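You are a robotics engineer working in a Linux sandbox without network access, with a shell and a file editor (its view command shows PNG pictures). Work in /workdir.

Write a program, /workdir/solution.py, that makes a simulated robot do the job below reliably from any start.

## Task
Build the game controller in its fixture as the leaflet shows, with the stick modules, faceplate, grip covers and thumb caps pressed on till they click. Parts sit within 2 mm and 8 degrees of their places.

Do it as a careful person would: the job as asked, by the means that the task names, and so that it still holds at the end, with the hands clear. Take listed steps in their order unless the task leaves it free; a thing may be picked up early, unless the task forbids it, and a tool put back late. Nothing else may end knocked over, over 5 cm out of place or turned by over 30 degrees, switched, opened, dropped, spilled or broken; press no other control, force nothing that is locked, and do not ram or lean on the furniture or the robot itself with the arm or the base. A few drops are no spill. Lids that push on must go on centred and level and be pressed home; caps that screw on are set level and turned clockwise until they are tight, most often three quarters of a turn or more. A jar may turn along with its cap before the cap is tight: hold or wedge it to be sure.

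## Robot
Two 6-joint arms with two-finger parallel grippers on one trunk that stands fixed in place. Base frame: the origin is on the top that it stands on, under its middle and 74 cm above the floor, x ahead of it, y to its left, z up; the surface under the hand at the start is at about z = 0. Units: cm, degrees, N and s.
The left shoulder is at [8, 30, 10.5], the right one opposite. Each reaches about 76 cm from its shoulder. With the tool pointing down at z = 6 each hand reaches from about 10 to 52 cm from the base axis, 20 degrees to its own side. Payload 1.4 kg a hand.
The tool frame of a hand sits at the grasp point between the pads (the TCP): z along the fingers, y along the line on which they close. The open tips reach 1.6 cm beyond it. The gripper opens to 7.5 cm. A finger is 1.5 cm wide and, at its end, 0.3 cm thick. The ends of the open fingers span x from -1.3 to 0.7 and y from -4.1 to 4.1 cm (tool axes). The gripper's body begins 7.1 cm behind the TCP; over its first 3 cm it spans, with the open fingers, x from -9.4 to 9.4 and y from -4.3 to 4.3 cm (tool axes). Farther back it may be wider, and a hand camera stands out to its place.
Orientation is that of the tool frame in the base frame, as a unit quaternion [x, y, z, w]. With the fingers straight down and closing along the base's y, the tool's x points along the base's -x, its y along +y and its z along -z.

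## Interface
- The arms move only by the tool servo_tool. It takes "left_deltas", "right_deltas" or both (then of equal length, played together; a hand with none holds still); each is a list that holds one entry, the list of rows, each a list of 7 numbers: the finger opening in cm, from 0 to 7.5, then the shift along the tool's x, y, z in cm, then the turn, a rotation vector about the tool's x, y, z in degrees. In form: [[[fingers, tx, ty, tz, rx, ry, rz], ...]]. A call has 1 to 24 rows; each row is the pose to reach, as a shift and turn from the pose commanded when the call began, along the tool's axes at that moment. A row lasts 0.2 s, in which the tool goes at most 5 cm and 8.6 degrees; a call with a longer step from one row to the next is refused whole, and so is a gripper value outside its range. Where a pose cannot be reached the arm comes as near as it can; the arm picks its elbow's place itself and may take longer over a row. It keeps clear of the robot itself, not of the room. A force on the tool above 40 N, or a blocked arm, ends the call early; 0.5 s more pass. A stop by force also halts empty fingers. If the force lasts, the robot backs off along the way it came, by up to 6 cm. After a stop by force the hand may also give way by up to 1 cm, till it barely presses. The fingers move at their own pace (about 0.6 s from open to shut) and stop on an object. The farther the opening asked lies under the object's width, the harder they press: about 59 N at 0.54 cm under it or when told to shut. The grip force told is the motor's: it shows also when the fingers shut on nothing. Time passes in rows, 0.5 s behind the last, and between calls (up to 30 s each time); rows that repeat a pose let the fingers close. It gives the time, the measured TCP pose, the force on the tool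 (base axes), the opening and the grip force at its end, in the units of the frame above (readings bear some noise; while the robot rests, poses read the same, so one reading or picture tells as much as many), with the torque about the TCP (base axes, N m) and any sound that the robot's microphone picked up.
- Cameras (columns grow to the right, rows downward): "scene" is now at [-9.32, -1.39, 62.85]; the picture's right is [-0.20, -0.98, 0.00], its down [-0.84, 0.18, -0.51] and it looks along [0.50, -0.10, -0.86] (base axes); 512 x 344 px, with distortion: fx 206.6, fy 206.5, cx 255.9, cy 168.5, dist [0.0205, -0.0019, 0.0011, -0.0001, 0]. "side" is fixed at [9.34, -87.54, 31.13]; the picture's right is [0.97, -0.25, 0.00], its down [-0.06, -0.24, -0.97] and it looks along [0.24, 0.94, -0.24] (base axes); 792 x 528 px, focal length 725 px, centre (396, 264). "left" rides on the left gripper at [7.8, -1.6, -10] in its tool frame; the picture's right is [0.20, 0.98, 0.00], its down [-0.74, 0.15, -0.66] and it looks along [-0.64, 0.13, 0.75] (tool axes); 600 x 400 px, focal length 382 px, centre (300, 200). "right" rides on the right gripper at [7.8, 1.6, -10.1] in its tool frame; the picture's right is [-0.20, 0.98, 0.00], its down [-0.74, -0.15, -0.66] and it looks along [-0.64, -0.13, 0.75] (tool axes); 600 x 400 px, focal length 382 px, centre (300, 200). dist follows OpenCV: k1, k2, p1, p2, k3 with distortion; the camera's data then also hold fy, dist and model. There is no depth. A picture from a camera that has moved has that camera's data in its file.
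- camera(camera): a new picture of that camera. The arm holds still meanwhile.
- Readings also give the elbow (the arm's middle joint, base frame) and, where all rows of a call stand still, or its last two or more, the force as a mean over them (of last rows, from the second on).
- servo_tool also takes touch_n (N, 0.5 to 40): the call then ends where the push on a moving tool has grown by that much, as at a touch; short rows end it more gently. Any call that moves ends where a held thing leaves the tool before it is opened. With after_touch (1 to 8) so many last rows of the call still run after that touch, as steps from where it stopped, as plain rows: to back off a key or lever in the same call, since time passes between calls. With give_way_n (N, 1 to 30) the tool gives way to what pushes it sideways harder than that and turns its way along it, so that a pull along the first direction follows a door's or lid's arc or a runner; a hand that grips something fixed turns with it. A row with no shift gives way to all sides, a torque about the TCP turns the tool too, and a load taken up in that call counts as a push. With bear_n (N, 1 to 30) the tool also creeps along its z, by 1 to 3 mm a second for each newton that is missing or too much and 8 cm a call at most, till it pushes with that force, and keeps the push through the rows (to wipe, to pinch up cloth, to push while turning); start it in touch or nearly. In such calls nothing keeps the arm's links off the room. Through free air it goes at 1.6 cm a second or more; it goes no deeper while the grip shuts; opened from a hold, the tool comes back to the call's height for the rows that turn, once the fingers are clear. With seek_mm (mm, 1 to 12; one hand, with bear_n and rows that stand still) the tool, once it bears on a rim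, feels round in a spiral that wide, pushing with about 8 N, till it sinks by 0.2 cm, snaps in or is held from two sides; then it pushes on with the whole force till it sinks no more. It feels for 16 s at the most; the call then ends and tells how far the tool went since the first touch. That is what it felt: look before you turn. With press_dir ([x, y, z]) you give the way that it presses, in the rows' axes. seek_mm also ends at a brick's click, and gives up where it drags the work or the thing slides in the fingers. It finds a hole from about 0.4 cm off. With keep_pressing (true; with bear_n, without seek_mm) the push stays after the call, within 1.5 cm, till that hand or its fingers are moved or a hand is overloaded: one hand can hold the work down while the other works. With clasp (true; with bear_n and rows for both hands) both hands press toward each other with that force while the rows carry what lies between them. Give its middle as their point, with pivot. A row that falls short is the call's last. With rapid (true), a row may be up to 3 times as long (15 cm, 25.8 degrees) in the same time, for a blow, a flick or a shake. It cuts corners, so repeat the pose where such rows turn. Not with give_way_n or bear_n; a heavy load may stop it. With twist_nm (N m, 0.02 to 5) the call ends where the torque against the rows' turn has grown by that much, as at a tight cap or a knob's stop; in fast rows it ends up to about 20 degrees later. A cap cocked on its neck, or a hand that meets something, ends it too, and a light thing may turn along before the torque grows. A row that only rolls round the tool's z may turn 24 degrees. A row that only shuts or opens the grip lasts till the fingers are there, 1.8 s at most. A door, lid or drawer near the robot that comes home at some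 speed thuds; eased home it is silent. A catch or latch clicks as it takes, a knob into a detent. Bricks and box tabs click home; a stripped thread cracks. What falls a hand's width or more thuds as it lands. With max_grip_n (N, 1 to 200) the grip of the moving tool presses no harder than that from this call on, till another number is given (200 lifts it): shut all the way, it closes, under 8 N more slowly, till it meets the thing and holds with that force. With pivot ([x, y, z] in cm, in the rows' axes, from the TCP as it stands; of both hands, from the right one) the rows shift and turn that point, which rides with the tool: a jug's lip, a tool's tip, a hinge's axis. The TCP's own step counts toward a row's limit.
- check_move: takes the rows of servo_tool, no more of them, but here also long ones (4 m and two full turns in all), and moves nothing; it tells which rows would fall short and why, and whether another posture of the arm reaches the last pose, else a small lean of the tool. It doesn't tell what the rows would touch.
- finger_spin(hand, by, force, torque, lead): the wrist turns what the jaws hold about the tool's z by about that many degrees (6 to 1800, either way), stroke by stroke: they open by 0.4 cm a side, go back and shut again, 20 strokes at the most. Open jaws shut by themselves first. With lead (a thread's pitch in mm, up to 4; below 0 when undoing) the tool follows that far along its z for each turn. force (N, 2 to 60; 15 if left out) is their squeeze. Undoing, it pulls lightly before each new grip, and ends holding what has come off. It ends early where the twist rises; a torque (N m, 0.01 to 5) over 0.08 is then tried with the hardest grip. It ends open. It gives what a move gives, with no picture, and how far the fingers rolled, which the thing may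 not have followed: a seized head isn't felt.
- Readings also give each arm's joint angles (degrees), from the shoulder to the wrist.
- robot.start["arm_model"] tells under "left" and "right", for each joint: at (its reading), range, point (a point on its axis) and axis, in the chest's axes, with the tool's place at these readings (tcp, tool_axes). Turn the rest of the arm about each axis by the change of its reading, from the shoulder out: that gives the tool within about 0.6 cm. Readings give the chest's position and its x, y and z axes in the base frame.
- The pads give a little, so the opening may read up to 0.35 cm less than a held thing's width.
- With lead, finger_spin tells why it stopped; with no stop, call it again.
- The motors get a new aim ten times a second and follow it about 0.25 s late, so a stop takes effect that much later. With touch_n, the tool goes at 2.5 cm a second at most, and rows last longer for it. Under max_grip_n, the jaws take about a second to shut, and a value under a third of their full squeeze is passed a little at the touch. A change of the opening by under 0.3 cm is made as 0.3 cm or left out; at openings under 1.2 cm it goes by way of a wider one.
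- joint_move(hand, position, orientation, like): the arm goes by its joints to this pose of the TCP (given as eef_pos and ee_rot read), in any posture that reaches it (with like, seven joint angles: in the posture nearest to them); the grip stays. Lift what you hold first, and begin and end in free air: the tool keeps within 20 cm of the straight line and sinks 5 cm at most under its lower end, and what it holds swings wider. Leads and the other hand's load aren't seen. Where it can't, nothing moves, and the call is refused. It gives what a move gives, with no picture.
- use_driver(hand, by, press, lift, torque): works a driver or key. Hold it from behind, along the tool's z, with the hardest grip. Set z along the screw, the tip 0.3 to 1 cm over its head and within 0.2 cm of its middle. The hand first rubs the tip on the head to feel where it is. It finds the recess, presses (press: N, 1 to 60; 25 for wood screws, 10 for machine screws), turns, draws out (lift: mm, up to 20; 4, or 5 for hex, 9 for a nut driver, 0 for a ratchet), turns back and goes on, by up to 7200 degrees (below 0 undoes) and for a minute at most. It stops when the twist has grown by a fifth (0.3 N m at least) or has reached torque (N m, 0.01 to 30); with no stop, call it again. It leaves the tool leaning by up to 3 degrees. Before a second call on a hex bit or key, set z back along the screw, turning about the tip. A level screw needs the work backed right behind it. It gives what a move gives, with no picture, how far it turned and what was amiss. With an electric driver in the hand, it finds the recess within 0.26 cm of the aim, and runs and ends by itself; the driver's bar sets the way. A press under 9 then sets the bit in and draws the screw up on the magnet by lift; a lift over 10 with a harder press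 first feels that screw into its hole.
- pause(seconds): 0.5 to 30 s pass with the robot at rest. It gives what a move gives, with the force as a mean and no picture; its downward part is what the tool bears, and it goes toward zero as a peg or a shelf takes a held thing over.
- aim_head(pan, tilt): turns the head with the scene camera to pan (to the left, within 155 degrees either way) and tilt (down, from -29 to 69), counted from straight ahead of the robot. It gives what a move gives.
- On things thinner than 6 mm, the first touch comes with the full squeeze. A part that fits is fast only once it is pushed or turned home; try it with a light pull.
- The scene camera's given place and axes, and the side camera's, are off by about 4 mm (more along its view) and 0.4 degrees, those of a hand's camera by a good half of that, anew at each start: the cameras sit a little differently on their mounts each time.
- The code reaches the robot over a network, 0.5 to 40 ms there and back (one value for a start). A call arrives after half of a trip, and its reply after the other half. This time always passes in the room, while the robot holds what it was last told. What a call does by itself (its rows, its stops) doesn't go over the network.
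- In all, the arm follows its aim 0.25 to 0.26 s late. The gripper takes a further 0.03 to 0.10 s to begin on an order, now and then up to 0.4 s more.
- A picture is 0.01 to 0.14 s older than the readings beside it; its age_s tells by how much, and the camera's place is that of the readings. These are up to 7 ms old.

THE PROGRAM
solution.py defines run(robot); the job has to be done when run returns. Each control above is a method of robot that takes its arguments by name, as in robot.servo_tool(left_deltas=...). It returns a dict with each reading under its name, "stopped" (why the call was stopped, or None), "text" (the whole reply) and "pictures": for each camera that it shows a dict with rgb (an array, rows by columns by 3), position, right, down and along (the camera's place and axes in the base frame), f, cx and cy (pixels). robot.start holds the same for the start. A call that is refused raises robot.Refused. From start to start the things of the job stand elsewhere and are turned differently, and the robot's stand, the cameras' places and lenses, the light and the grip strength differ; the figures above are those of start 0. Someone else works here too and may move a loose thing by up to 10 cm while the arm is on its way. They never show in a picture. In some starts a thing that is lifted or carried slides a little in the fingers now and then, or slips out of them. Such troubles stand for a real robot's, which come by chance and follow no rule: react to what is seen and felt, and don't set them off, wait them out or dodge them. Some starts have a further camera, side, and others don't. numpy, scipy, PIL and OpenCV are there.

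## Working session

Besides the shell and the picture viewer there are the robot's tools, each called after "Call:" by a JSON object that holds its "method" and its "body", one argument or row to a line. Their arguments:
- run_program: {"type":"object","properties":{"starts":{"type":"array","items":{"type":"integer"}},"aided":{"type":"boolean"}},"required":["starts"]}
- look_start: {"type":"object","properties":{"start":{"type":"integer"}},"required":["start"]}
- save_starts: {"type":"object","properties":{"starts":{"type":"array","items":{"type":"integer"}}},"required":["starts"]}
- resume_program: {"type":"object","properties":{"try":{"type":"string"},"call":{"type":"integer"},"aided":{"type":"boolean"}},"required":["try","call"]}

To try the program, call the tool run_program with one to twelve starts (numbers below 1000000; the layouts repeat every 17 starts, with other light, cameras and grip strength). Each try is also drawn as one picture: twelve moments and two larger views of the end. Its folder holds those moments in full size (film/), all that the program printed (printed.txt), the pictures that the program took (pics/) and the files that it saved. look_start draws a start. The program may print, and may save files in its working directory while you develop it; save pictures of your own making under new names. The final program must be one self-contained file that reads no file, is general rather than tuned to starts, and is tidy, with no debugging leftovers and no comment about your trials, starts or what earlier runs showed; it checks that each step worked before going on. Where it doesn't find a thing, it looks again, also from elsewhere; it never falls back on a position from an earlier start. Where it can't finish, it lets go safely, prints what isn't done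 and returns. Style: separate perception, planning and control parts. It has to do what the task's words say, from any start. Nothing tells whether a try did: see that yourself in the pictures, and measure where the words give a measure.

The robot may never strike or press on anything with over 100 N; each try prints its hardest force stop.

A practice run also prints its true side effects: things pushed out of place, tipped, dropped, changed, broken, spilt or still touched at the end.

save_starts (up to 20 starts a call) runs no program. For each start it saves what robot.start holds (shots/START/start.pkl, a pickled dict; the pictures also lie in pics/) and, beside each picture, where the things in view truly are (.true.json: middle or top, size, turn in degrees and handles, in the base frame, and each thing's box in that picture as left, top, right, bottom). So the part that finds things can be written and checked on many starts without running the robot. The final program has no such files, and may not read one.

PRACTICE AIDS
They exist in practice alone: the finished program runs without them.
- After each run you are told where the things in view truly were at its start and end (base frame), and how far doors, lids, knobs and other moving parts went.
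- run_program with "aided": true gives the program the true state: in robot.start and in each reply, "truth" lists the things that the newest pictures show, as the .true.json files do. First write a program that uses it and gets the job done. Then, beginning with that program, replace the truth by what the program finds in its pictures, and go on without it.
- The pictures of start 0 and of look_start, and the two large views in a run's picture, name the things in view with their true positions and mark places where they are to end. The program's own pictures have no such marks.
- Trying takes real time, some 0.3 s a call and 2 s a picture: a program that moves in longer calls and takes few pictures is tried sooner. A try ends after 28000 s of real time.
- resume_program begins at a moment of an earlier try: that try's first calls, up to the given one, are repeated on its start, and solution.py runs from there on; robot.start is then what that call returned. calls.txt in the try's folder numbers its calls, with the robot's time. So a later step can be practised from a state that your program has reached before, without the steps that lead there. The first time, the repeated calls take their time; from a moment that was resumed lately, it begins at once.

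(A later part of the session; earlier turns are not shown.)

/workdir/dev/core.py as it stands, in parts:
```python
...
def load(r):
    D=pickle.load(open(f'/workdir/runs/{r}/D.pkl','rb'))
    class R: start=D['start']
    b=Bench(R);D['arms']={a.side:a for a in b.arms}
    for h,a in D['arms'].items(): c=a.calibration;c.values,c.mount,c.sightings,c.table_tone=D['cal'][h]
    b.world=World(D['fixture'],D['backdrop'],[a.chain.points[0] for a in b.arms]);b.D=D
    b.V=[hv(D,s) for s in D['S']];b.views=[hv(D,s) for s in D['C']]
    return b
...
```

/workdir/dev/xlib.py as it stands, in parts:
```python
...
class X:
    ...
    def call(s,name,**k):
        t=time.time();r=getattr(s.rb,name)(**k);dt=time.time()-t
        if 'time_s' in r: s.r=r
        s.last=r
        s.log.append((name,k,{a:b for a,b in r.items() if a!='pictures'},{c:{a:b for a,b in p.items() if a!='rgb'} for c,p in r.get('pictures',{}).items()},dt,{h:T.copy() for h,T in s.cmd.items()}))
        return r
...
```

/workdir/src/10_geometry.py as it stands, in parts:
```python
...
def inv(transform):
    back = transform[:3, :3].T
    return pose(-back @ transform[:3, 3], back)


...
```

```bash
cd /workdir; grep -v -E ' (trim|track|follow|dip|hold|grip|press) ' runs/019_start20/log.txt | cut -c1-130 | head -190
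```

```text
108 missing ['rumble motor']
108 ===== 0 rumble motor
112 inspect (0.63, array([0.01, 0.04, 0.  ]), 0.1)
112 MOVE left 4.2 [42.52 23.45  0.72] None
135 LOWERED [-0.06  0.02  0.06  0.63  2.14  0.03] 0.43
139 CHECK 0.75 [-0.01 -0.    0.07  0.43  0.16 -0.43]
139 ===== 1 rumble motor
139 SEARCHED 13 []
139 SEARCHED 25 []
177 SEARCHED None [array([21.52, 12.82,  0.72])]
181 inspect (0.59, array([ 0.08, -0.02, -0.01]), 0.1)
181 MOVE right 3.8 [21.59 12.79  0.72] None
219 LOWERED [-0.04 -0.04  0.07 -1.18  0.3   0.11] 0.43
223 CHECK 0.75 [-0.01 -0.03 -0.03  0.11 -0.38  0.08]
223 ===== 2 battery pack
228 inspect (0.76, array([-0.01, -0.  , -0.01]), 0.1)
228 MOVE left 3.2 [18.85 51.05  0.45] None
257 LOWERED [-0.04 -0.    0.23  0.57  0.98 -0.06] 0.48
261 CHECK 0.95 [-0.01  0.01 -0.01 -0.02  0.34  0.46]
261 ===== 3 shoulder button
265 inspect (0.83, array([-0.02,  0.05, -0.01]), 0.1)
265 MOVE left 3.9 [46.81 20.93  0.78] None
297 LOWERED [-0.02  0.02  0.2   0.93  0.71 -0.22] 0.71
301 CHECK 0.72 [-0.02  0.   -0.02 -0.2   4.64 -0.  ]
301 ===== 4 shoulder button
305 inspect (0.76, array([-0.06, -0.06,  0.01]), 0.1)
305 MOVE left 4.1 [17.52 15.54  0.8 ] None
319 TROUBLE the shoulder button can't be seated as it is held
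329 SEARCHED 13 [array([17.55, 15.5 ,  0.78])]
334 inspect (0.87, array([-0.05, -0.11,  0.02]), 0.0)
334 MOVE left 4.1 [17.51 15.39  0.81] None
344 TROUBLE the shoulder button can't be seated as it is held
353 SEARCHED 13 [array([17.44, 15.38,  0.78])]
358 inspect (0.89, array([ 0.07, -0.06,  0.02]), 0.1)
358 MOVE left 4.1 [17.5  15.31  0.8 ] None
367 TROUBLE the shoulder button can't be seated as it is held
380 SEARCHED 13 [array([17.64, 15.33,  0.79])]
385 inspect (0.86, array([-0.15, -0.05,  0.01]), 0.0)
385 MOVE left 4.1 [17.49 15.28  0.8 ] None
395 TROUBLE the shoulder button can't be seated as it is held
397 TROUBLE the shoulder button could not be seated
397 ===== 5 circuit board
401 inspect (0.77, array([ 0.  ,  0.04, -0.08]), 0.1)
401 MOVE left 1.3 [41.77 36.16  1.59] None
448 LOWERED [-0.03  0.03  0.56  0.75  1.41  0.1 ] 1.13
452 CHECK 0.85 [-0.03  0.08  0.16  0.15  0.01  0.12]
452 ===== 6 orange stick module
456 inspect (0.74, array([-0.  ,  0.05, -0.  ]), 0.1)
456 MOVE left 1.3 [45.77 11.13  0.6 ] None
498 LOWERED [-0.02  0.06  0.27  0.21  0.45 -0.2 ] 0.28
501   >> heard: snap
504 PRESSED False [-0.02  0.03  0.14  0.36  1.07 -0.29]
508 CHECK 0.65 [-0.   -0.    0.11 -1.07  0.1  -0.07]
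508 ===== 7 purple stick module
512 inspect (0.76, array([-0.11,  0.15, -0.02]), 0.1)
512 MOVE left 4.2 [32.8  55.59  0.58] None
551 LOWERED [-0.03 -0.03  0.26  0.61  0.1  -0.17] 0.28
554   >> heard: snap
557 PRESSED False [-0.03  0.04 -0.04  0.61  0.12 -0.36]
561 CHECK 0.79 [-0.02  0.    0.12  0.42  0.03 -0.3 ]
565 inspect (0.91, array([-0.05,  0.03, -0.01]), 0.0)
565 MOVE left 2.8 [44.79 52.33  0.88] None
614 LOWERED [-0.08  0.07  0.24 -2.76  2.37  0.01] 0.3
617   >> heard: snap
620 PRESSED False [ 0.02  0.1   0.11  2.8   0.36 -0.23]
624 CHECK 0.73 [0.01 0.01 0.03 0.74 1.21 0.17]
629 inspect (0.94, array([-0.08,  0.04, -0.  ]), 0.1)
629 MOVE right 2.8 [ 36.21 -13.12   1.31] None
677 LOWERED [ 0.01  0.01  0.69 -1.89  0.38  0.17] 0.3
683 PRESSED False [ 0.03 -0.16  0.79  6.62 -0.79 -0.49]
687 CHECK 0.44 [-0.06 -0.    0.66  0.48 -6.06  1.11]
687 ===== 10 faceplate
692 inspect (0.9, array([-0.05,  0.01, -0.01]), 0.0)
692 MOVE left 0.7 [17.12 -1.39  1.53] None
744 LOWERED [-0.01  0.07  0.18  0.25  0.75 -0.  ] 0.3
747   >> heard: snap
750 PRESSED False [ 0.    0.03 -0.01 -0.12  1.05 -0.12]
754 CHECK 0.87 [-0.    0.05  0.05 -0.04  0.58 -0.17]
754 ===== 11 yellow face button
758 inspect (0.85, array([0.03, 0.06, 0.01]), 0.0)
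758 MOVE left 1.5 [42.92 14.69  0.84] None
805 LOWERED [ 0.07 -0.02  0.95  0.19 -1.83  2.04] 1.41
809 CHECK 0.88 [-0.    0.01  0.22 -0.71  0.22 -0.01]
809 ===== 12 green face button
814 inspect (0.83, array([ 0.09, -0.04,  0.01]), 0.1)
814 MOVE right 4.5 [49.39 -1.32  0.83] None
851 TROUBLE the right arm was stopped: out of reach
852 TROUBLE the right arm can't go that way
852 ===== 13 blue face button
857 inspect (0.79, array([0.07, 0.05, 0.01]), 0.0)
857 MOVE left 1.5 [29.58 -4.84  1.25] None
911 LOWERED [  0.05  -0.04   1.46   0.08  -1.57 -16.15] 1.41
940 TROUBLE the blue face button is not in the fingers as it should be
949 SEARCHED 13 [array([32.37,  8.52,  5.55])]
954 inspect (0.71, array([-0.02, -0.15, -0.04]), 73.4)
954 MOVE left 20.5 [32.35  8.37  5.51] [14.75 -0.25]
980 inspect (0.85, array([ 0.3 , -1.33, -0.61]), 90.0)
980 MOVE right 19.8 [15.01 -1.92  0.55] [14.75 -0.25]
1009 inspect None
1009 TROUBLE the blue face button is not where it was
1021 SEARCHED 13 [array([8.54, 6.29, 0.83])]
1027 inspect (0.8, array([ 0.17, -0.15,  0.01]), 0.0)
1027 MOVE left 5.7 [8.7  6.15 0.84] None
1077 LOWERED [ 0.06 -0.13  1.5   3.01  1.66  0.83] 1.41
1119 LOWERED [ 0.05 -0.1   1.8   4.89  3.56  0.82] 1.41
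1159 LOWERED [ 0.07 -0.13  1.57  2.38  0.75  1.79] 1.41
1199 LOWERED [ 0.13 -0.13  1.71  3.55  1.33  0.86] 1.41
1201 TROUBLE the blue face button does not go in
1214 SEARCHED 13 []
1228 SEARCHED 25 [array([32.27,  8.51,  4.55])]
1228 TROUBLE no way was found to take the blue face button
1230 TROUBLE the blue face button could not be seated
1230 ===== 14 red face button
1234 TROUBLE the right arm was stopped: out of reach
1237 TROUBLE the right arm was stopped: out of reach
1240 TROUBLE the right arm was stopped: out of reach
1243 TROUBLE the right arm was stopped: out of reach
1246 TROUBLE the right arm was stopped: out of reach
1246 inspect None
1246 TROUBLE the red face button is not where it was
1247 TROUBLE the right arm can't go that way
1247 ===== 15 centre button
1251 inspect (0.75, array([-0.11,  0.12, -0.  ]), 0.1)
1251 MOVE right 10.7 [ 24.92 -22.52   0.79] [14.75 -0.25]
1282 inspect (0.71, array([-0.09,  0.13,  0.03]), 0.2)
1282 MOVE left 2.4 [14.34  0.    0.79] None
1298 TROUBLE the centre button can't be seated as it is held
1310 SEARCHED 13 [array([14.32,  0.07,  0.79])]
1315 inspect (0.78, array([-0.01, -0.05,  0.  ]), 0.1)
1315 MOVE left 2.4 [14.31  0.02  0.79] None
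1370 LOWERED [-0.02  0.14  1.33  5.56  1.34  1.  ] 1.37
1410 TROUBLE the centre button is not in the fingers as it should be
1419 SEARCHED 13 []
1436 SEARCHED 25 []
1474 SEARCHED None []
1513 SEARCHED None []
1513 TROUBLE the centre button was not found
1513 ===== 16 direction pad
1517 inspect (0.23, array([-0.09, -0.99, -0.28]), 68.4)
1517 TROUBLE the direction pad is not where it was
1528 SEARCHED 13 [array([19.19, 24.66,  1.3 ])]
1533 inspect (0.72, array([-0.12, -0.1 ,  0.02]), 0.0)
1533 MOVE left 0.3 [19.07 24.56  1.32] None
1570 LOWERED [ 0.    0.05  0.33  2.1   1.6  -0.26] 1.41
1574 CHECK 0.78 [ 0.01 -0.    0.14 -0.88  0.35 -0.06]
1574 ===== 17 orange thumb cap
1578 inspect (0.9, array([ 0.01,  0.06, -0.  ]), 0.0)
1578 MOVE left 0.3 [44.1   4.65  1.12] None
1589 TROUBLE the fingers missed the orange thumb cap
1595 inspect None
1595 TROUBLE the orange thumb cap is not where it was
1605 SEARCHED 13 [array([41.77,  6.47,  0.59])]
1610 inspect (0.81, array([-0.07, -0.06,  0.  ]), 180.0)
1610 MOVE left 52.9 [41.7   6.41  0.59] [14.75 -0.25]
1635 inspect (0.52, array([-0.06, -0.64, -0.05]), 0.0)
1635 MOVE left 0.3 [14.57 -1.81  1.08] None
1639 TROUBLE the orange thumb cap has moved
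1645 inspect (0.65, array([ 0.15,  0.05, -0.49]), 180.0)
1645 MOVE left 52.8 [14.69 -1.83  0.6 ] [14.75 -0.25]
1672 inspect (0.53, array([-0.07, -0.54,  0.  ]), 0.0)
1672 MOVE left 0.3 [14.48 -1.77  1.08] None
1676 TROUBLE the orange thumb cap has moved
1678 TROUBLE the orange thumb cap could not be seated
1678 ===== 18 purple thumb cap
1682 inspect (0.81, array([ 0.07,  0.03, -0.03]), 0.5)
1682 MOVE left 2.6 [38.65 10.53  1.06] None
1694 TROUBLE the fingers missed the purple thumb cap
1700 inspect None
1700 TROUBLE the purple thumb cap is not where it was
1710 SEARCHED 13 [array([42.06, 10.69,  0.58])]
1715 inspect (0.82, array([ 0.03, -0.05,  0.  ]), 180.0)
1715 MOVE left 55.9 [42.09 10.64  0.59] [14.75  4.25]
1746 inspect (0.64, array([ 0.02, -0.41, -0.39]), 179.9)
1746 MOVE left 53.7 [15.22  2.99  0.59] [10.25  4.25]
1777 inspect (0.51, array([ 0.11, -0.47, -0.01]), 0.0)
1777 MOVE left 1.2 [10.89  2.54  1.08] None
1780 TROUBLE the purple thumb cap has moved
1786 inspect (0.7, array([ 0.04, -0.32, -0.49]), 180.0)
1786 MOVE right 53.7 [10.86  2.44  0.59] [17.75 -0.25]
1810 inspect (0.54, array([ 0.11,  0.2 , -0.03]), 0.0)
1810 MOVE left 1.2 [18.29  0.68  1.08] None
1813 TROUBLE the purple thumb cap has moved
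1815 TROUBLE the purple thumb cap could not be seated
```

View /workdir/runs/019_start20/film.png

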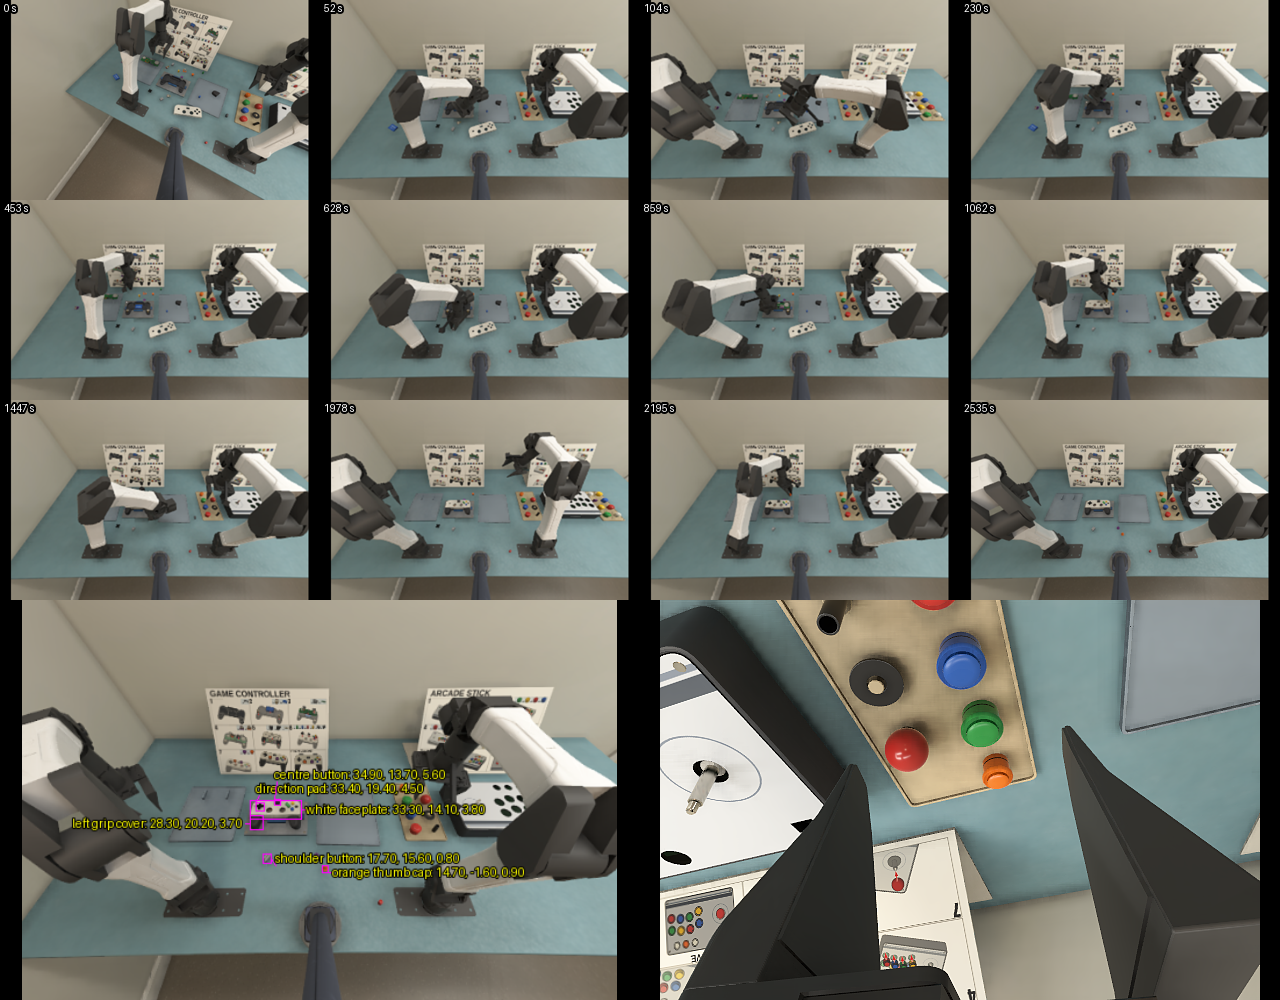

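```bash
cd /workdir; grep -E ' (press|grip) ' runs/019_start20/log.txt | cut -c1-200 | sed -n '1,60p' | grep -v '^[0-3][0-9][0-9] grip'; sed -n '/^814 MOVE/,/^852 =====/p' runs/019_start20/log.txt | cut -c1-140 | tail -32; sed -n '845,853p;1232,1236p' runs/019_start20/calls.txt | cut -c1-300
```

```text
410 grip 4.29 4.33 31.1
468 grip 1.52 1.58 31.2
499 press 8 [-1.1  0.6  9.6] [ 0.09 -0.91  0.17 -0.11 -0.12  0.  ] lead [-0.07  2.51  1.05 -0.2  -1.34 -0.  ] tau [-0.01 -2.63 -1.69  0.53  0.29  0.06]
500 press 15 [-0.8 -0.6 15.3] [ 0.02 -0.78  0.16 -0.04 -0.2   0.08] lead [ 0.02  3.79  2.14 -0.54 -2.54 -0.08] tau [ 0.27 -4.23 -3.17  0.5   0.36  0.04]
501 press 22 [-0.3  0.3 20.2] [ 0.   -0.46  0.11  0.   -0.24  0.02] lead [ 0.05  4.87  3.26 -0.86 -3.77 -0.02] tau [-0.06 -5.66 -4.21  0.62  0.63  0.05]
502 press 30 [ 1.1 -0.8 25.8] [ 0.05  0.24  0.3   0.19 -0.3  -0.01] lead [ 0.01  5.77  4.3  -1.35 -5.17  0.01] tau [ 0.06 -7.25 -5.81  0.48  0.85 -0.01]
524 grip 1.54 1.58 26.2
552 press 8 [-0.8  1.3  9.8] [ 0.07 -0.9   0.23 -0.05  0.32 -0.  ] lead [-0.05  2.6   1.28  0.36  2.46  0.01] tau [-0.24 -2.79 -2.17  0.04 -0.51 -0.01]
553 press 15 [-1.   1.8 17.4] [ 0.06 -0.82  0.26 -0.12  0.48  0.01] lead [-0.02  3.99  2.57  0.7   4.73  0.01] tau [-0.33 -4.92 -3.96  0.01 -1.02 -0.03]
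554 press 22 [-1.7  1.1 19.3] [ 0.09 -0.15  0.38 -0.14  0.58 -0.01] lead [-0.03  4.81  3.77  0.99  7.06  0.04] tau [-0.08 -5.48 -4.3   0.06 -1.04 -0.03]
555 press 30 [-1.7  0.5 29.2] [ 0.2  -0.    1.06 -0.52  0.69  0.08] lead [-0.1   6.35  4.6   1.69  9.72 -0.04] tau [ 0.17 -8.2  -6.72 -0.06 -1.95 -0.13]
561 ===== 8 left grip cover
575 grip 3.7 3.75 25.7
615 press 8 [-2.3  0.4  9.8] [-0.05 -0.75  0.16 -0.06 -0.01 -0.03] lead [ 0.06  2.07  1.2   0.02 -0.34 -0.  ] tau [ 0.13 -2.2  -1.67  0.5  -0.    0.08]
616 press 15 [-0.1  0.6 16.2] [-0.05 -0.66  0.19 -0.02  0.01 -0.05] lead [ 0.07  3.14  2.35 -0.05 -0.66  0.  ] tau [-0.12 -3.77 -3.78  0.08  0.32 -0.01]
617 press 22 [-1.2  0.  22.3] [-0.02 -0.07  0.2  -0.08 -0.03 -0.02] lead [ 0.06  3.7   3.53 -0.02 -0.93 -0.06] tau [ 0.08 -5.2  -4.99  0.26  0.17  0.08]
618 press 30 [ 0.4  0.3 25.6] [ 0.05  0.22  0.59 -0.    0.01 -0.02] lead [-0.01  4.73  4.5  -0.13 -1.31 -0.08] tau [-0.1  -5.89 -6.    0.11  0.38  0.01]
624 ===== 9 right grip cover
639 grip 3.7 3.75 26.1
678 press 8 [-2.9 -1.7  9.2] [-0.03 -0.84  0.03  0.02  0.11 -0.01] lead [ 0.05  3.3   1.35 -0.14 -0.05 -0.12] tau [ 0.67 -3.75 -1.48  0.85 -0.15  0.16]
679 press 15 [-3.2 -2.5 15.8] [ 0.04 -0.64 -0.06  0.14  0.22  0.03] lead [ 0.    5.26  2.64 -0.37 -0.12 -0.27] tau [ 0.53 -6.58 -2.92  1.08 -0.13  0.24]
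680 press 22 [-2.2 -1.7 21.8] [ 0.15 -0.35 -0.19  0.39  0.32 -0.01] lead [-0.08  7.12  3.99 -0.73 -0.17 -0.34] tau [ 0.4  -9.27 -4.69  0.81  0.11  0.14]
681 press 30 [-1.6 -0.2 26.8] [0.08 0.76 0.03 0.43 0.41 0.01] lead [ 0.01  8.48  5.14 -0.89 -0.2  -0.49] tau [  0.57 -11.45  -6.13   0.63   0.02   0.1 ]
704 grip 5.65 5.67 26.3
745 press 8 [-0.7  1.6  7.7] [ 0.05 -0.87  0.2  -0.19 -0.32 -0.02] lead [-0.03  2.57  0.88 -0.44 -2.01  0.05] tau [-0.33 -2.43 -1.22  0.55  0.4   0.06]
746 press 15 [ 1.1  0.  12.2] [ 0.01 -0.76  0.19 -0.22 -0.4   0.08] lead [ 0.03  3.95  1.82 -0.98 -3.96 -0.04] tau [-0.16 -3.89 -2.78  0.25  0.65 -0.04]
747 press 22 [ 3.3  0.5 18. ] [ 0.03 -0.27 -0.07 -0.08 -0.48  0.06] lead [ 0.03  4.94  3.02 -1.67 -5.92 -0.  ] tau [-0.67 -5.47 -4.03  0.5   1.31 -0.14]
748 press 30 [ 1.8 -2.6 27.5] [ 0.02  0.16  0.03  0.19 -0.5  -0.03] lead [ 0.06  6.21  3.99 -2.59 -8.24  0.11] tau [ 0.25 -8.25 -5.93  0.96  1.31  0.12]
770 grip 0.97 1.07 30.0
824 grip 0.97 1.07 29.9
870 grip 0.97 1.07 29.8
966 grip 0.95 1.07 31.3
993 grip 0.97 1.07 29.0
1036 grip 0.97 1.07 31.5
1263 grip 1.72 1.74 30.9
1296 grip 0.81 0.84 39.5
1331 grip 0.81 0.84 39.3
1546 grip 2.53 2.54 25.9
1589 grip 0.86 1.77 30.0
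1621 grip 1.65 1.77 25.7
1658 grip 1.63 1.77 26.4
1694 grip 0.86 1.77 31.9
1728 grip 1.63 1.77 25.7
1756 grip 1.63 1.77 26.5
1795 grip 1.63 1.77 26.1
818 trim [ 0.5  1.  -0.3  0.1  0.1 -0. ]
820 follow 0.76 [ 0.   -0.04 -0.33  0.17  0.2  -0.17]
820 trim [-0.  -0.6 -5.4  0.1  0.1 -0.1]
821 trim [-1.8 -0.6 -3.5  0.   0.2  0.1]
822 trim [-0.4 -1.1 -1.   0.   0.2  0.1]
823 trim [0.6 0.4 0.8 0.3 0.1 0.1]
824 grip 0.97 1.07 29.9
825 hold 0.81 [ 0.06  0.02 -0.01 -0.15  0.89 -0.22]
828 track 0.68 0.68 [ 0.    0.01 -0.    0.2  -0.03  0.02] [ 0.01  0.02  0.01  0.05 -0.19  0.09]
830 track 0.52 0.68 [ 0.01  0.   -0.    0.02 -0.08  0.05] [ 0.08  0.09 -0.02  3.15 -2.54  0.76]
830 trim [ 0.2 -4.5  1.5 -3.3  0.4 -0. ]
831 trim [ 0.9  0.9  0.5 -2.5 -0.3  0. ]
832 trim [-1.5  0.2  0.3 -2.4 -0.4  0. ]
833 trim [ 0.2  2.1  0.1 -2.4 -0.4  0. ]
835 track 0.51 0.65 [-0.01 -0.03  0.   -0.6   0.03 -0.01] [ 0.08  0.2  -0.01 10.37 -6.12  4.44]
835 trim [  1.9  -6.3   0.1 -14.2  -0.2  -0.1]
836 trim [  0.  -13.1   3.7 -12.7   0.7  -0.1]
837 trim [ -5.4 -12.6  -0.1 -11.2   1.3  -0.1]
838 trim [-7.  -5.8  2.3 -9.7  1.7 -0. ]
840 track 0.36 0.56 [-0.04 -0.05  0.02 -0.58  0.17 -0.01] [-0.11  0.09  0.01  3.68  0.07  1.06]
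840 trim [  4.1  -9.2   2.4 -11.3   0.1  -0. ]
841 trim [ 1.7 -6.7  2.5 -9.9  0.9  0. ]
842 trim [ 3.9 -3.   2.  -8.4  1.6  0. ]
843 trim [-6.  -0.   2.1 -7.2  2.1  0.1]
845 track 0.61 0.66 [ 0.02  0.03 -0.02  0.43 -0.14 -0.07] [ 0.06  0.09  0.05  3.21 -3.21 -1.16]
845 trim [-0.  -4.4  2.4 -6.6  2.3  0.1]
846 trim [-2.7  5.2  1.7 -6.   1.8  0.1]
847 trim [ 9.7  1.5  1.7 -5.2  2.4  0.1]
848 trim [ 7.8  4.9  1.4 -5.2  2.3  0.1]
851 TROUBLE the right arm was stopped: out of reach
852 TROUBLE the right arm can't go that way
852 ===== 13 blue face button
845 1129.8 s camera
846 1130.9 s servo_tool
847 1131.8 s servo_tool
848 1132.8 s servo_tool
849 1133.7 s servo_tool
850 1134.5 s servo_tool
851 1135.3 s joint_move
852 1136.0 s servo_tool
853 1141.7 s servo_tool
1232 1616.9 s servo_tool
1233 1618.3 s servo_tool
1234 1619.0 s joint_move
1235 1620.0 s servo_tool
1236 1621.4 s servo_tool
```

```bash
cd /workdir; cat dev/mont.py; cat > dev/shots.py <<'EOF'
"""shots.py RUN call... : crops round the fingertips of the pictures nearest to these calls"""
import sys,pickle,cv2,numpy as np
from mont import mont
r=sys.argv[1];D=pickle.load(open(f'/workdir/runs/{r}/D.pkl','rb'));S=D['shots'];o=[];calls=np.array([s['call'] for s in S])
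R=int(sys.argv[2])
for c in sys.argv[3:]:
    s=S[np.abs(calls-int(c)).argmin()];m=D['cal'][s['side']][1];p=np.linalg.inv(m)@[0,0,1.9,1];u=p[:2]/p[2]*s['pic']['f']+(300,200)
    im=s['pic']['rgb'][...,::-1].copy();z=320/(2*R);M=np.array([[z,0,-(u[0]-R)*z],[0,z,-(u[1]-R)*z]])
    im=cv2.warpAffine(im,M,(320,320),flags=cv2.INTER_CUBIC)[::-1,::-1];im=(255*np.clip(im/220,0,1)**.75).astype(np.uint8).copy()
    cv2.putText(im,str(s['call']),(3,15),0,.5,(0,255,255),1);o.append(im)
while len(o)%4 and len(o)>4: o.append(o[0]*0)
cv2.imwrite('/workdir/dev/v/s.png',np.vstack([np.hstack(o[k:k+4]) for k in range(0,len(o),4)]))
EOF
cd dev; python3 shots.py 019_start20 70 825 828 830 835 840 845 1077 1370 1585 1595 1694 677
```

```text
import sys,cv2,numpy as np
def mont(ims,cols,scale=1):
    ims=[cv2.resize(i,None,fx=scale,fy=scale,interpolation=cv2.INTER_CUBIC if scale>1 else cv2.INTER_AREA) for i in ims]
    h=max(i.shape[0] for i in ims);w=max(i.shape[1] for i in ims)
    rows=(len(ims)+cols-1)//cols
    o=np.zeros((rows*h,cols*w,3),np.uint8)
    for k,i in enumerate(ims):
        o[k//cols*h:k//cols*h+i.shape[0],k%cols*w:k%cols*w+i.shape[1]]=i
    return o
if __name__=='__main__':
    out=sys.argv[1];cols=int(sys.argv[2]);sc=float(sys.argv[3])
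    ims=[]
    for f in sys.argv[4:]:
        i=cv2.imread(f); cv2.putText(i,'/'.join(f.split('/')[-3:])[-34:],(3,12),0,0.4,(0,255,255),1); ims.append(i)
    cv2.imwrite(out,mont(ims,cols,sc))
```

View /workdir/dev/v/s.png

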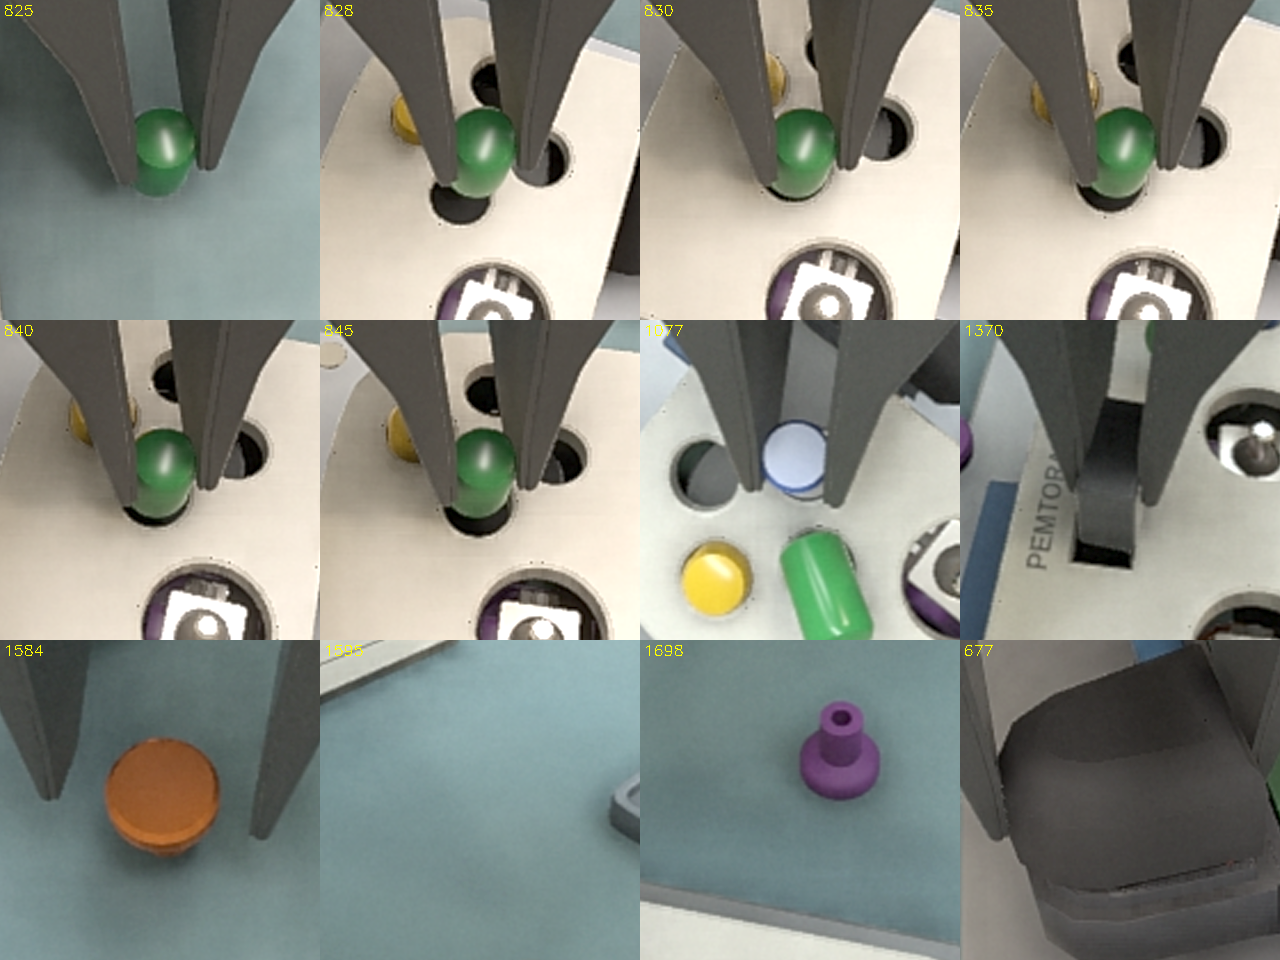

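```bash
cd /workdir; sed -n '/^1027 MOVE/,/^1077 LOWERED/p' runs/019_start20/log.txt | cut -c1-130 | tail -42 | awk 'NR<16||NR>30'; sed -n '/^1315 MOVE/,/^1370 LOWERED/p' runs/019_start20/log.txt | cut -c1-130 | grep -v trim; sed -n '/^629 MOVE/,/^677 LOWERED/p' runs/019_start20/log.txt | cut -c1-130 | tail -22;  grep -v -E ' (trim|track|follow|dip|hold|grip|press) ' runs/019_start23/log.txt | cut -c1-110 | head -75
```

```text
1031 trim [ 0.9  0.1  0.1 -0.1 -0.1  0.1]
1033 follow 0.69 [ 0.23  0.    0.   -0.58 -0.3  -0.91]
1033 trim [ 3.9  0.   0.  -0.4 -0.2 -0.6]
1034 trim [-2.6  1.7  0.3  0.2  0.2 -0.7]
1035 trim [ 0.2  0.   0.   0.1  0.1 -0.3]
1036 grip 0.97 1.07 31.5
1037 hold 0.59 [ 0.    0.04 -0.   -0.01 -0.05  0.01]
1041 track 0.46 0.62 [ 0.    0.    0.   -0.08 -0.01  0.01] [-0.03 -0.12  0.42 -4.03  0.39 -0.47]
1043 track 0.58 0.76 [-0.    0.    0.   -0.12 -0.01  0.  ] [ 0.03 -0.07  0.22 -3.42 -2.6   2.05]
1043 trim [15.6 -7.9 -4.   2.5 -2.7 -0.1]
1044 trim [ 3.5 -2.7 -1.8  1.  -0.8 -0.1]
1045 trim [ 2.8 -3.6 -1.6 -0.7 -1.1 -0. ]
1046 trim [ 2.2 -4.7 -1.7 -0.4 -0.5 -0. ]
1048 track 0.76 0.84 [-0.    0.    0.   -0.1  -0.05  0.04] [ 0.   -0.01  0.13 -0.46 -0.84  0.75]
1048 trim [ 3.6  0.4 -1.3 -0.4 -0.5 -0. ]
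1064 trim [ 1.7  0.1 -1.1 -0.2 -0.  -0. ]
1065 trim [ 2.1  1.6 -0.9 -1.1  0.1 -0. ]
1066 trim [ 2.8  1.2 -0.8 -1.4  0.5 -0. ]
1068 track 0.78 0.82 [-0.    0.01  0.   -0.03 -0.07  0.05] [ 0.01  0.    0.07 -0.09 -0.73  0.46]
1068 trim [ 4.   2.1 -0.7 -1.5  1.2 -0. ]
1069 trim [ 2.   0.8  0.6 -0.1  0.5 -0.1]
1070 trim [ 5.1  1.6  0.6 -0.3  0.4 -0.1]
1071 trim [ 3.4  3.   1.8 -1.   0.6 -0. ]
1074 dip 0.65 0.5
1076 dip 0.64 0.21
1077 track 0.75 0.8 [-0.    0.    0.   -0.1  -0.05  0.04] [ 0.03 -0.01  0.11 -0.78 -2.2   1.82]
1077 LOWERED [ 0.06 -0.13  1.5   3.01  1.66  0.83] 1.41
1315 MOVE left 2.4 [14.31  0.02  0.79] None
1317 follow 0.6 [ 0.27 -0.02 -1.9   0.03 -0.29  1.03]
1324 follow 0.56 [ 0.23  0.17 -0.08  0.05 -0.2  -0.65]
1331 grip 0.81 0.84 39.3
1332 hold 0.77 [ 0.06  0.04 -0.11 -0.07 -1.3   0.15]
1335 track 0.54 0.62 [-0.01  0.01 -0.    0.14  0.02  0.05] [-0.03  0.08  0.04  3.41  0.85 -0.02]
1337 track 0.48 0.44 [ 0.    0.02 -0.01  0.33 -0.08  0.12] [ 0.09  0.26 -0.28  6.69 -0.99  0.46]
1342 track 0.51 0.52 [-0.01  0.02 -0.01  0.33 -0.04  0.2 ] [ 0.09  0.23 -0.15  7.59 -3.7   3.08]
1347 track 0.37 0.51 [-0.01 -0.   -0.    0.03 -0.02  0.09] [ 0.15  0.23  0.14  6.   -5.65  2.79]
1352 track 0.38 0.41 [-0.03 -0.04  0.02 -0.28  0.11  0.43] [-0.08  0.06 -0.19 -1.75  4.58  5.75]
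1357 track 0.26 0.49 [-0.03  0.01 -0.   -0.02  0.08  0.56] [-0.09  0.1  -0.07  1.48  1.8   2.47]
1362 track 0.26 0.36 [ 0.01 -0.    0.   -0.03  0.06 -0.11] [-0.02  0.03 -0.18 -1.76  1.64  0.99]
1367 dip 0.97 0.52
1369 dip 0.53 0.05
1370 track 0.33 0.53 [-0.01  0.   -0.   -0.11  0.1   0.09] [0.01 0.12 0.2  4.79 0.49 0.67]
1370 LOWERED [-0.02  0.14  1.33  5.56  1.34  1.  ] 1.37
655 trim [-1.3 19.1 -3.5 -7.1  2.8  5. ]
656 trim [-4.2 10.1 -1.2 -6.6  3.1  2.8]
657 trim [-0.4 10.5 -1.6 -6.4  2.4  1.8]
658 trim [ 2.7  8.7 -1.6 -6.3  2.   1.2]
660 track 0.56 0.66 [ 0.01  0.01  0.01 -0.28  0.01 -0.08] [  0.03  -0.06  -0.03 -11.15   0.11   3.77]
660 trim [ 3.7  4.8 -1.6  5.2  1.7 -3.3]
661 trim [ 6.1  3.2 -1.8  3.8 -0.  -1.6]
662 trim [ 4.6  2.7 -1.9  2.6 -1.2 -0.3]
663 trim [ 6.7  2.  -1.8  2.4 -1.  -0.4]
665 track 0.64 0.65 [-0.01  0.   -0.   -0.06  0.01 -0.05] [-0.    0.01  0.01  1.77  0.58 -0.96]
665 trim [ 1.2  1.9 -1.4  2.4 -0.7 -0.3]
666 trim [ 0.8  1.  -1.3  2.4 -0.7 -0.3]
667 trim [ 1.2  0.8 -1.3  2.4 -0.8 -0.3]
668 trim [ 0.3  0.5 -1.3  2.4 -0.7 -0.4]
670 track 0.66 0.67 [-0.01  0.01 -0.    0.48  0.11 -0.48] [-0.01  0.04 -0.01  2.1   0.83 -0.65]
670 trim [ 1.3  1.9 -1.4  1.9 -0.8  0.1]
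671 trim [ 3.8  0.5 -1.7  2.  -0.9 -0. ]
672 trim [ 0.5  2.7 -1.5  2.  -0.8 -0.8]
673 trim [ 0.3  2.9 -1.5  2.1 -0.9 -0.2]
676 dip 0.86 -0.01
677 track 0.66 0.67 [-0.    0.    0.   -0.02  0.02 -0.13] [-0.01  0.02 -0.02 -0.14  0.05  0.09]
677 LOWERED [ 0.01  0.01  0.69 -1.89  0.38  0.17] 0.3
110 missing ['rumble motor', 'orange stick module']
110 ===== 0 rumble motor
114 inspect None
114 TROUBLE the rumble motor is not where it was
127 SEARCHED 13 [array([19.4 , 14.61,  0.72])]
131 inspect (0.7, array([0.03, 0.01, 0.03]), 0.0)
131 MOVE right 3.8 [19.43 14.62  0.75] None
182 LOWERED [-0.06 -0.05  0.27 -0.01  0.29 -0.74] 0.43
186 CHECK 0.76 [-0.   -0.01 -0.01 -0.68 -0.45 -0.05]
186 ===== 1 rumble motor
186 SEARCHED 13 []
186 SEARCHED 25 []
225 SEARCHED None []
262 SEARCHED None [array([19.49, 23.3 ,  0.71])]
262 TROUBLE the rumble motor was not found
262 ===== 2 battery pack
267 inspect (0.8, array([ 0.09, -0.08,  0.01]), 0.3)
267 MOVE left 3.3 [44.16 11.86  0.49] None
312 LOWERED [0.01 0.04 0.36 1.15 0.01 0.35] 0.48
347 LOWERED [-0.04 -0.01  0.18  1.08  1.09  0.12] 0.48
351 CHECK 0.95 [-0.01  0.02 -0.02 -0.14  0.39 -0.1 ]
351 ===== 3 shoulder button
357 inspect (0.8, array([ 0.04,  0.07, -0.01]), 0.1)
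357 MOVE right 6.8 [44.72 -1.01  0.78] [21.12  2.03]
387 inspect (0.74, array([-0.21,  0.13, -0.01]), 0.1)
387 MOVE left 1.6 [21.1   2.21  0.81] None
428 LOWERED [-0.01 -0.03  0.19  0.87  0.87 -0.93] 0.71
432 CHECK 0.55 [-0.02  0.01 -0.03 -0.69  4.3  -0.22]
432 ===== 4 shoulder button
436 inspect (0.7, array([-0.02,  0.14,  0.01]), 0.1)
436 MOVE left 16.4 [9.31 0.71 0.79] [10.03  4.12]
472 inspect (0.78, array([-0.13,  0.35, -0.09]), 0.1)
472 MOVE left 12.4 [9.23 4.37 0.8 ] [10.03  4.12]
478 TROUBLE the shoulder button has moved
482 TROUBLE the left arm has no free way
484 inspect (0.81, array([-0.1 , -0.18,  0.01]), 0.1)
484 MOVE left 13.7 [8.99 4.42 0.79] [10.03  4.12]
499   >> stopped in row 6 (left hand): the held thing left the tool; the commanded pose is now the measured on
501 TROUBLE the left arm was stopped: stopped in row 6 (left hand): the held thing left the tool; the commande
511 SEARCHED 13 [array([9.77, 4.09, 0.79])]
517 inspect (0.8, array([0.02, 0.02, 0.  ]), 0.0)
517 MOVE left 12.4 [9.79 4.12 0.79] [10.03  4.12]
543 inspect (0.82, array([ 0.03, -0.06, -0.53]), 0.0)
543 MOVE right 3.4 [10.21  4.34  0.79] None
598 LOWERED [ 0.12 -0.13  0.66 -0.07  0.64 -1.  ] 0.71
636 LOWERED [ 0.08 -0.1   0.67  0.54  0.82 -0.21] 0.71
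674 LOWERED [ 0.11 -0.12  0.65 -0.02  0.34 -0.57] 0.71
712 LOWERED [ 0.06 -0.09  0.66  0.22  0.64 -0.48] 0.71
714 TROUBLE the shoulder button does not go in
722 TROUBLE the left arm has no free way
722 SEARCHED 13 []
738 SEARCHED 25 []
776 SEARCHED None [array([41.32, -2.85,  0.79])]
781 inspect (0.79, array([ 0.08,  0.1 , -0.  ]), 0.0)
781 MOVE right 2.7 [41.4  -2.75  0.79] None
835 LOWERED [ 0.1  -0.1   0.68 -0.16  0.82 -0.1 ] 0.71
873 LOWERED [ 0.05 -0.04  0.66  0.04  1.66  0.37] 0.71
911 LOWERED [ 0.16 -0.05  0.71  0.02  1.29 -0.61] 0.71
949 LOWERED [ 0.07 -0.07  0.71 -0.12  1.3  -0.46] 0.71
951 TROUBLE the shoulder button does not go in
952 TROUBLE the right arm can't go that way
952 ===== 5 circuit board
957 inspect (0.69, array([ 0.09, -0.17, -0.15]), 0.2)
957 MOVE left 1.3 [42.22 26.77  1.66] None
1005 LOWERED [-0.04  0.05  0.27  1.31  1.39 -0.09] 1.13
1009 CHECK 0.85 [-0.03  0.05  0.15  0.07  0.18 -0.07]
1009 ===== 6 orange stick module
1013 inspect (0.71, array([-0.18,  0.05,  0.15]), 0.2)
1013 MOVE left 5.8 [21.87 28.19  0.77] [14.76 -3.79]
1028   >> stopped in row 13 (left hand): the held thing left the tool; the commanded pose is now the measured 
1030 TROUBLE the left arm was stopped: stopped in row 13 (left hand): the held thing left the tool; the comman
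1041 SEARCHED 13 []
1062 SEARCHED 25 []
1102 SEARCHED None []
1110 TROUBLE the right arm has no free way
```

```bash
cd /workdir; sed -n '/^781 MOVE/,/^873 LOWERED/p' runs/019_start23/log.txt | cut -c1-120 | awk 'NR>6&&NR<56'; cd dev;  python3 shots.py 019_start23 90 794 800 830 835 560 565 594 598
```

```text
788 trim [-3.4  0.8 -2.4 -0.1  0.2  0. ]
789 trim [-0.4  1.3  0.2  0.  -0.   0.2]
790 trim [-0.5  1.8  0.3  0.  -0.1  0.3]
791 trim [-0.4  1.8  0.3  0.  -0.   0.1]
792 trim [-0.9  1.7  0.4  0.  -0.   0.3]
794 grip 1.26 1.33 27.8
795 hold 0.67 [ 0.23 -0.   -0.02 -0.39 -0.37  0.59]
799 track 0.57 0.59 [-0.   -0.01 -0.01  0.17  0.01 -0.2 ] [ 0.    0.02 -0.03  0.77  0.05 -0.46]
801 track 0.52 0.52 [ 0.    0.   -0.    0.25 -0.07 -0.14] [ 0.01  0.01  0.    0.77 -0.31 -0.26]
801 trim [-8.4 15.2  1.   0.8 -0.1  0.1]
802 trim [-6.3  3.9 -0.8  0.  -0.6  0.3]
803 trim [-2.8  4.3  0.6  0.  -0.7  0.8]
804 trim [-0.8 -1.6 -0.1 -0.1 -0.7  0.3]
806 track 0.56 0.57 [ 0.    0.   -0.    0.28 -0.07 -0.13] [ 0.   -0.01  0.01  0.66 -0.29 -0.27]
806 trim [-3.4  3.4  0.1  0.1 -0.6  0.1]
807 trim [-3.7  2.9  0.1  0.1 -0.6  0.1]
808 trim [-3.7  3.4  0.1  0.1 -0.6  0.4]
809 trim [-4.2  2.3  0.1  0.  -0.6  0.4]
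811 track 0.58 0.59 [ 0.   -0.   -0.01  0.22 -0.01 -0.11] [ 0.    0.01 -0.02  0.62 -0.08 -0.12]
811 trim [-1.6  3.7  0.1  0.2 -0.7  0.7]
812 trim [-1.5  2.8 -0.   0.2 -0.7  0.2]
813 trim [-3.   2.8 -0.   0.2 -0.7 -0.3]
814 trim [-5.4  6.1  0.1  0.2 -0.7 -0.1]
816 track 0.58 0.58 [ 0.   -0.   -0.01  0.18 -0.01 -0.11] [ 0.01  0.01 -0.03  0.51 -0.04 -0.05]
816 trim [-3.2  1.8  0.3  0.  -0.9 -0.4]
817 trim [-1.2  1.6  0.3  0.  -0.9 -0. ]
818 trim [-0.9  2.8  0.2  0.1 -0.9 -0. ]
819 trim [-3.5  1.8  0.3  0.  -0.9 -0.7]
821 track 0.57 0.57 [ 0.   -0.   -0.01  0.17 -0.04  0.04] [ 0.   -0.    0.    0.56 -0.18  0.1 ]
821 trim [-2.9  2.3  0.3  0.  -0.8 -0.3]
822 trim [-1.2  5.7  0.4  0.2 -0.9 -0.1]
823 trim [-4.  -0.  -0.6  0.  -0.7 -0.1]
824 trim [-2.3  3.9  1.3  0.3 -0.6  0.9]
826 track 0.56 0.56 [ 0.   -0.   -0.01  0.19 -0.05 -0.02] [ 0.01  0.01 -0.03  0.5  -0.17  0.02]
826 trim [-5.3  5.1  0.9  0.3 -0.6  0.5]
827 trim [-5.   4.1  0.8  0.2 -0.7  0.4]
828 trim [-2.1  1.3  0.1  0.1 -0.8  0.4]
829 trim [-3.6  4.7  0.3  0.1 -0.8  0.5]
832 dip 0.78 0.36
834 dip 0.41 0.02
835 track 0.59 0.59 [ 0.   -0.   -0.    0.21 -0.06  0.04] [ 0.01  0.   -0.01  0.55 -0.23  0.07]
835 LOWERED [ 0.1  -0.1   0.68 -0.16  0.82 -0.1 ] 0.71
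839 track 0.59 0.6 [ 0.   -0.   -0.    0.34  0.06  0.01] [ 0.    0.    0.    0.9   0.33 -0.11]
839 trim [-0.6 22.8  2.6  1.1 -0.8  0.7]
840 trim [-12.1  -4.5  -3.5  -0.1  -0.8   0.4]
841 trim [-4.7  4.7 -1.4  0.2 -1.2  0.2]
842 trim [-1.9  5.  -0.1  0.1 -1.4  0.2]
844 track 0.58 0.6 [ 0.   -0.01 -0.01  0.1   0.07  0.14] [ 0.    0.02 -0.06  0.29  0.39  0.53]
844 trim [-11.7  -8.8  -2.   -0.1  -1.1   0. ]
```

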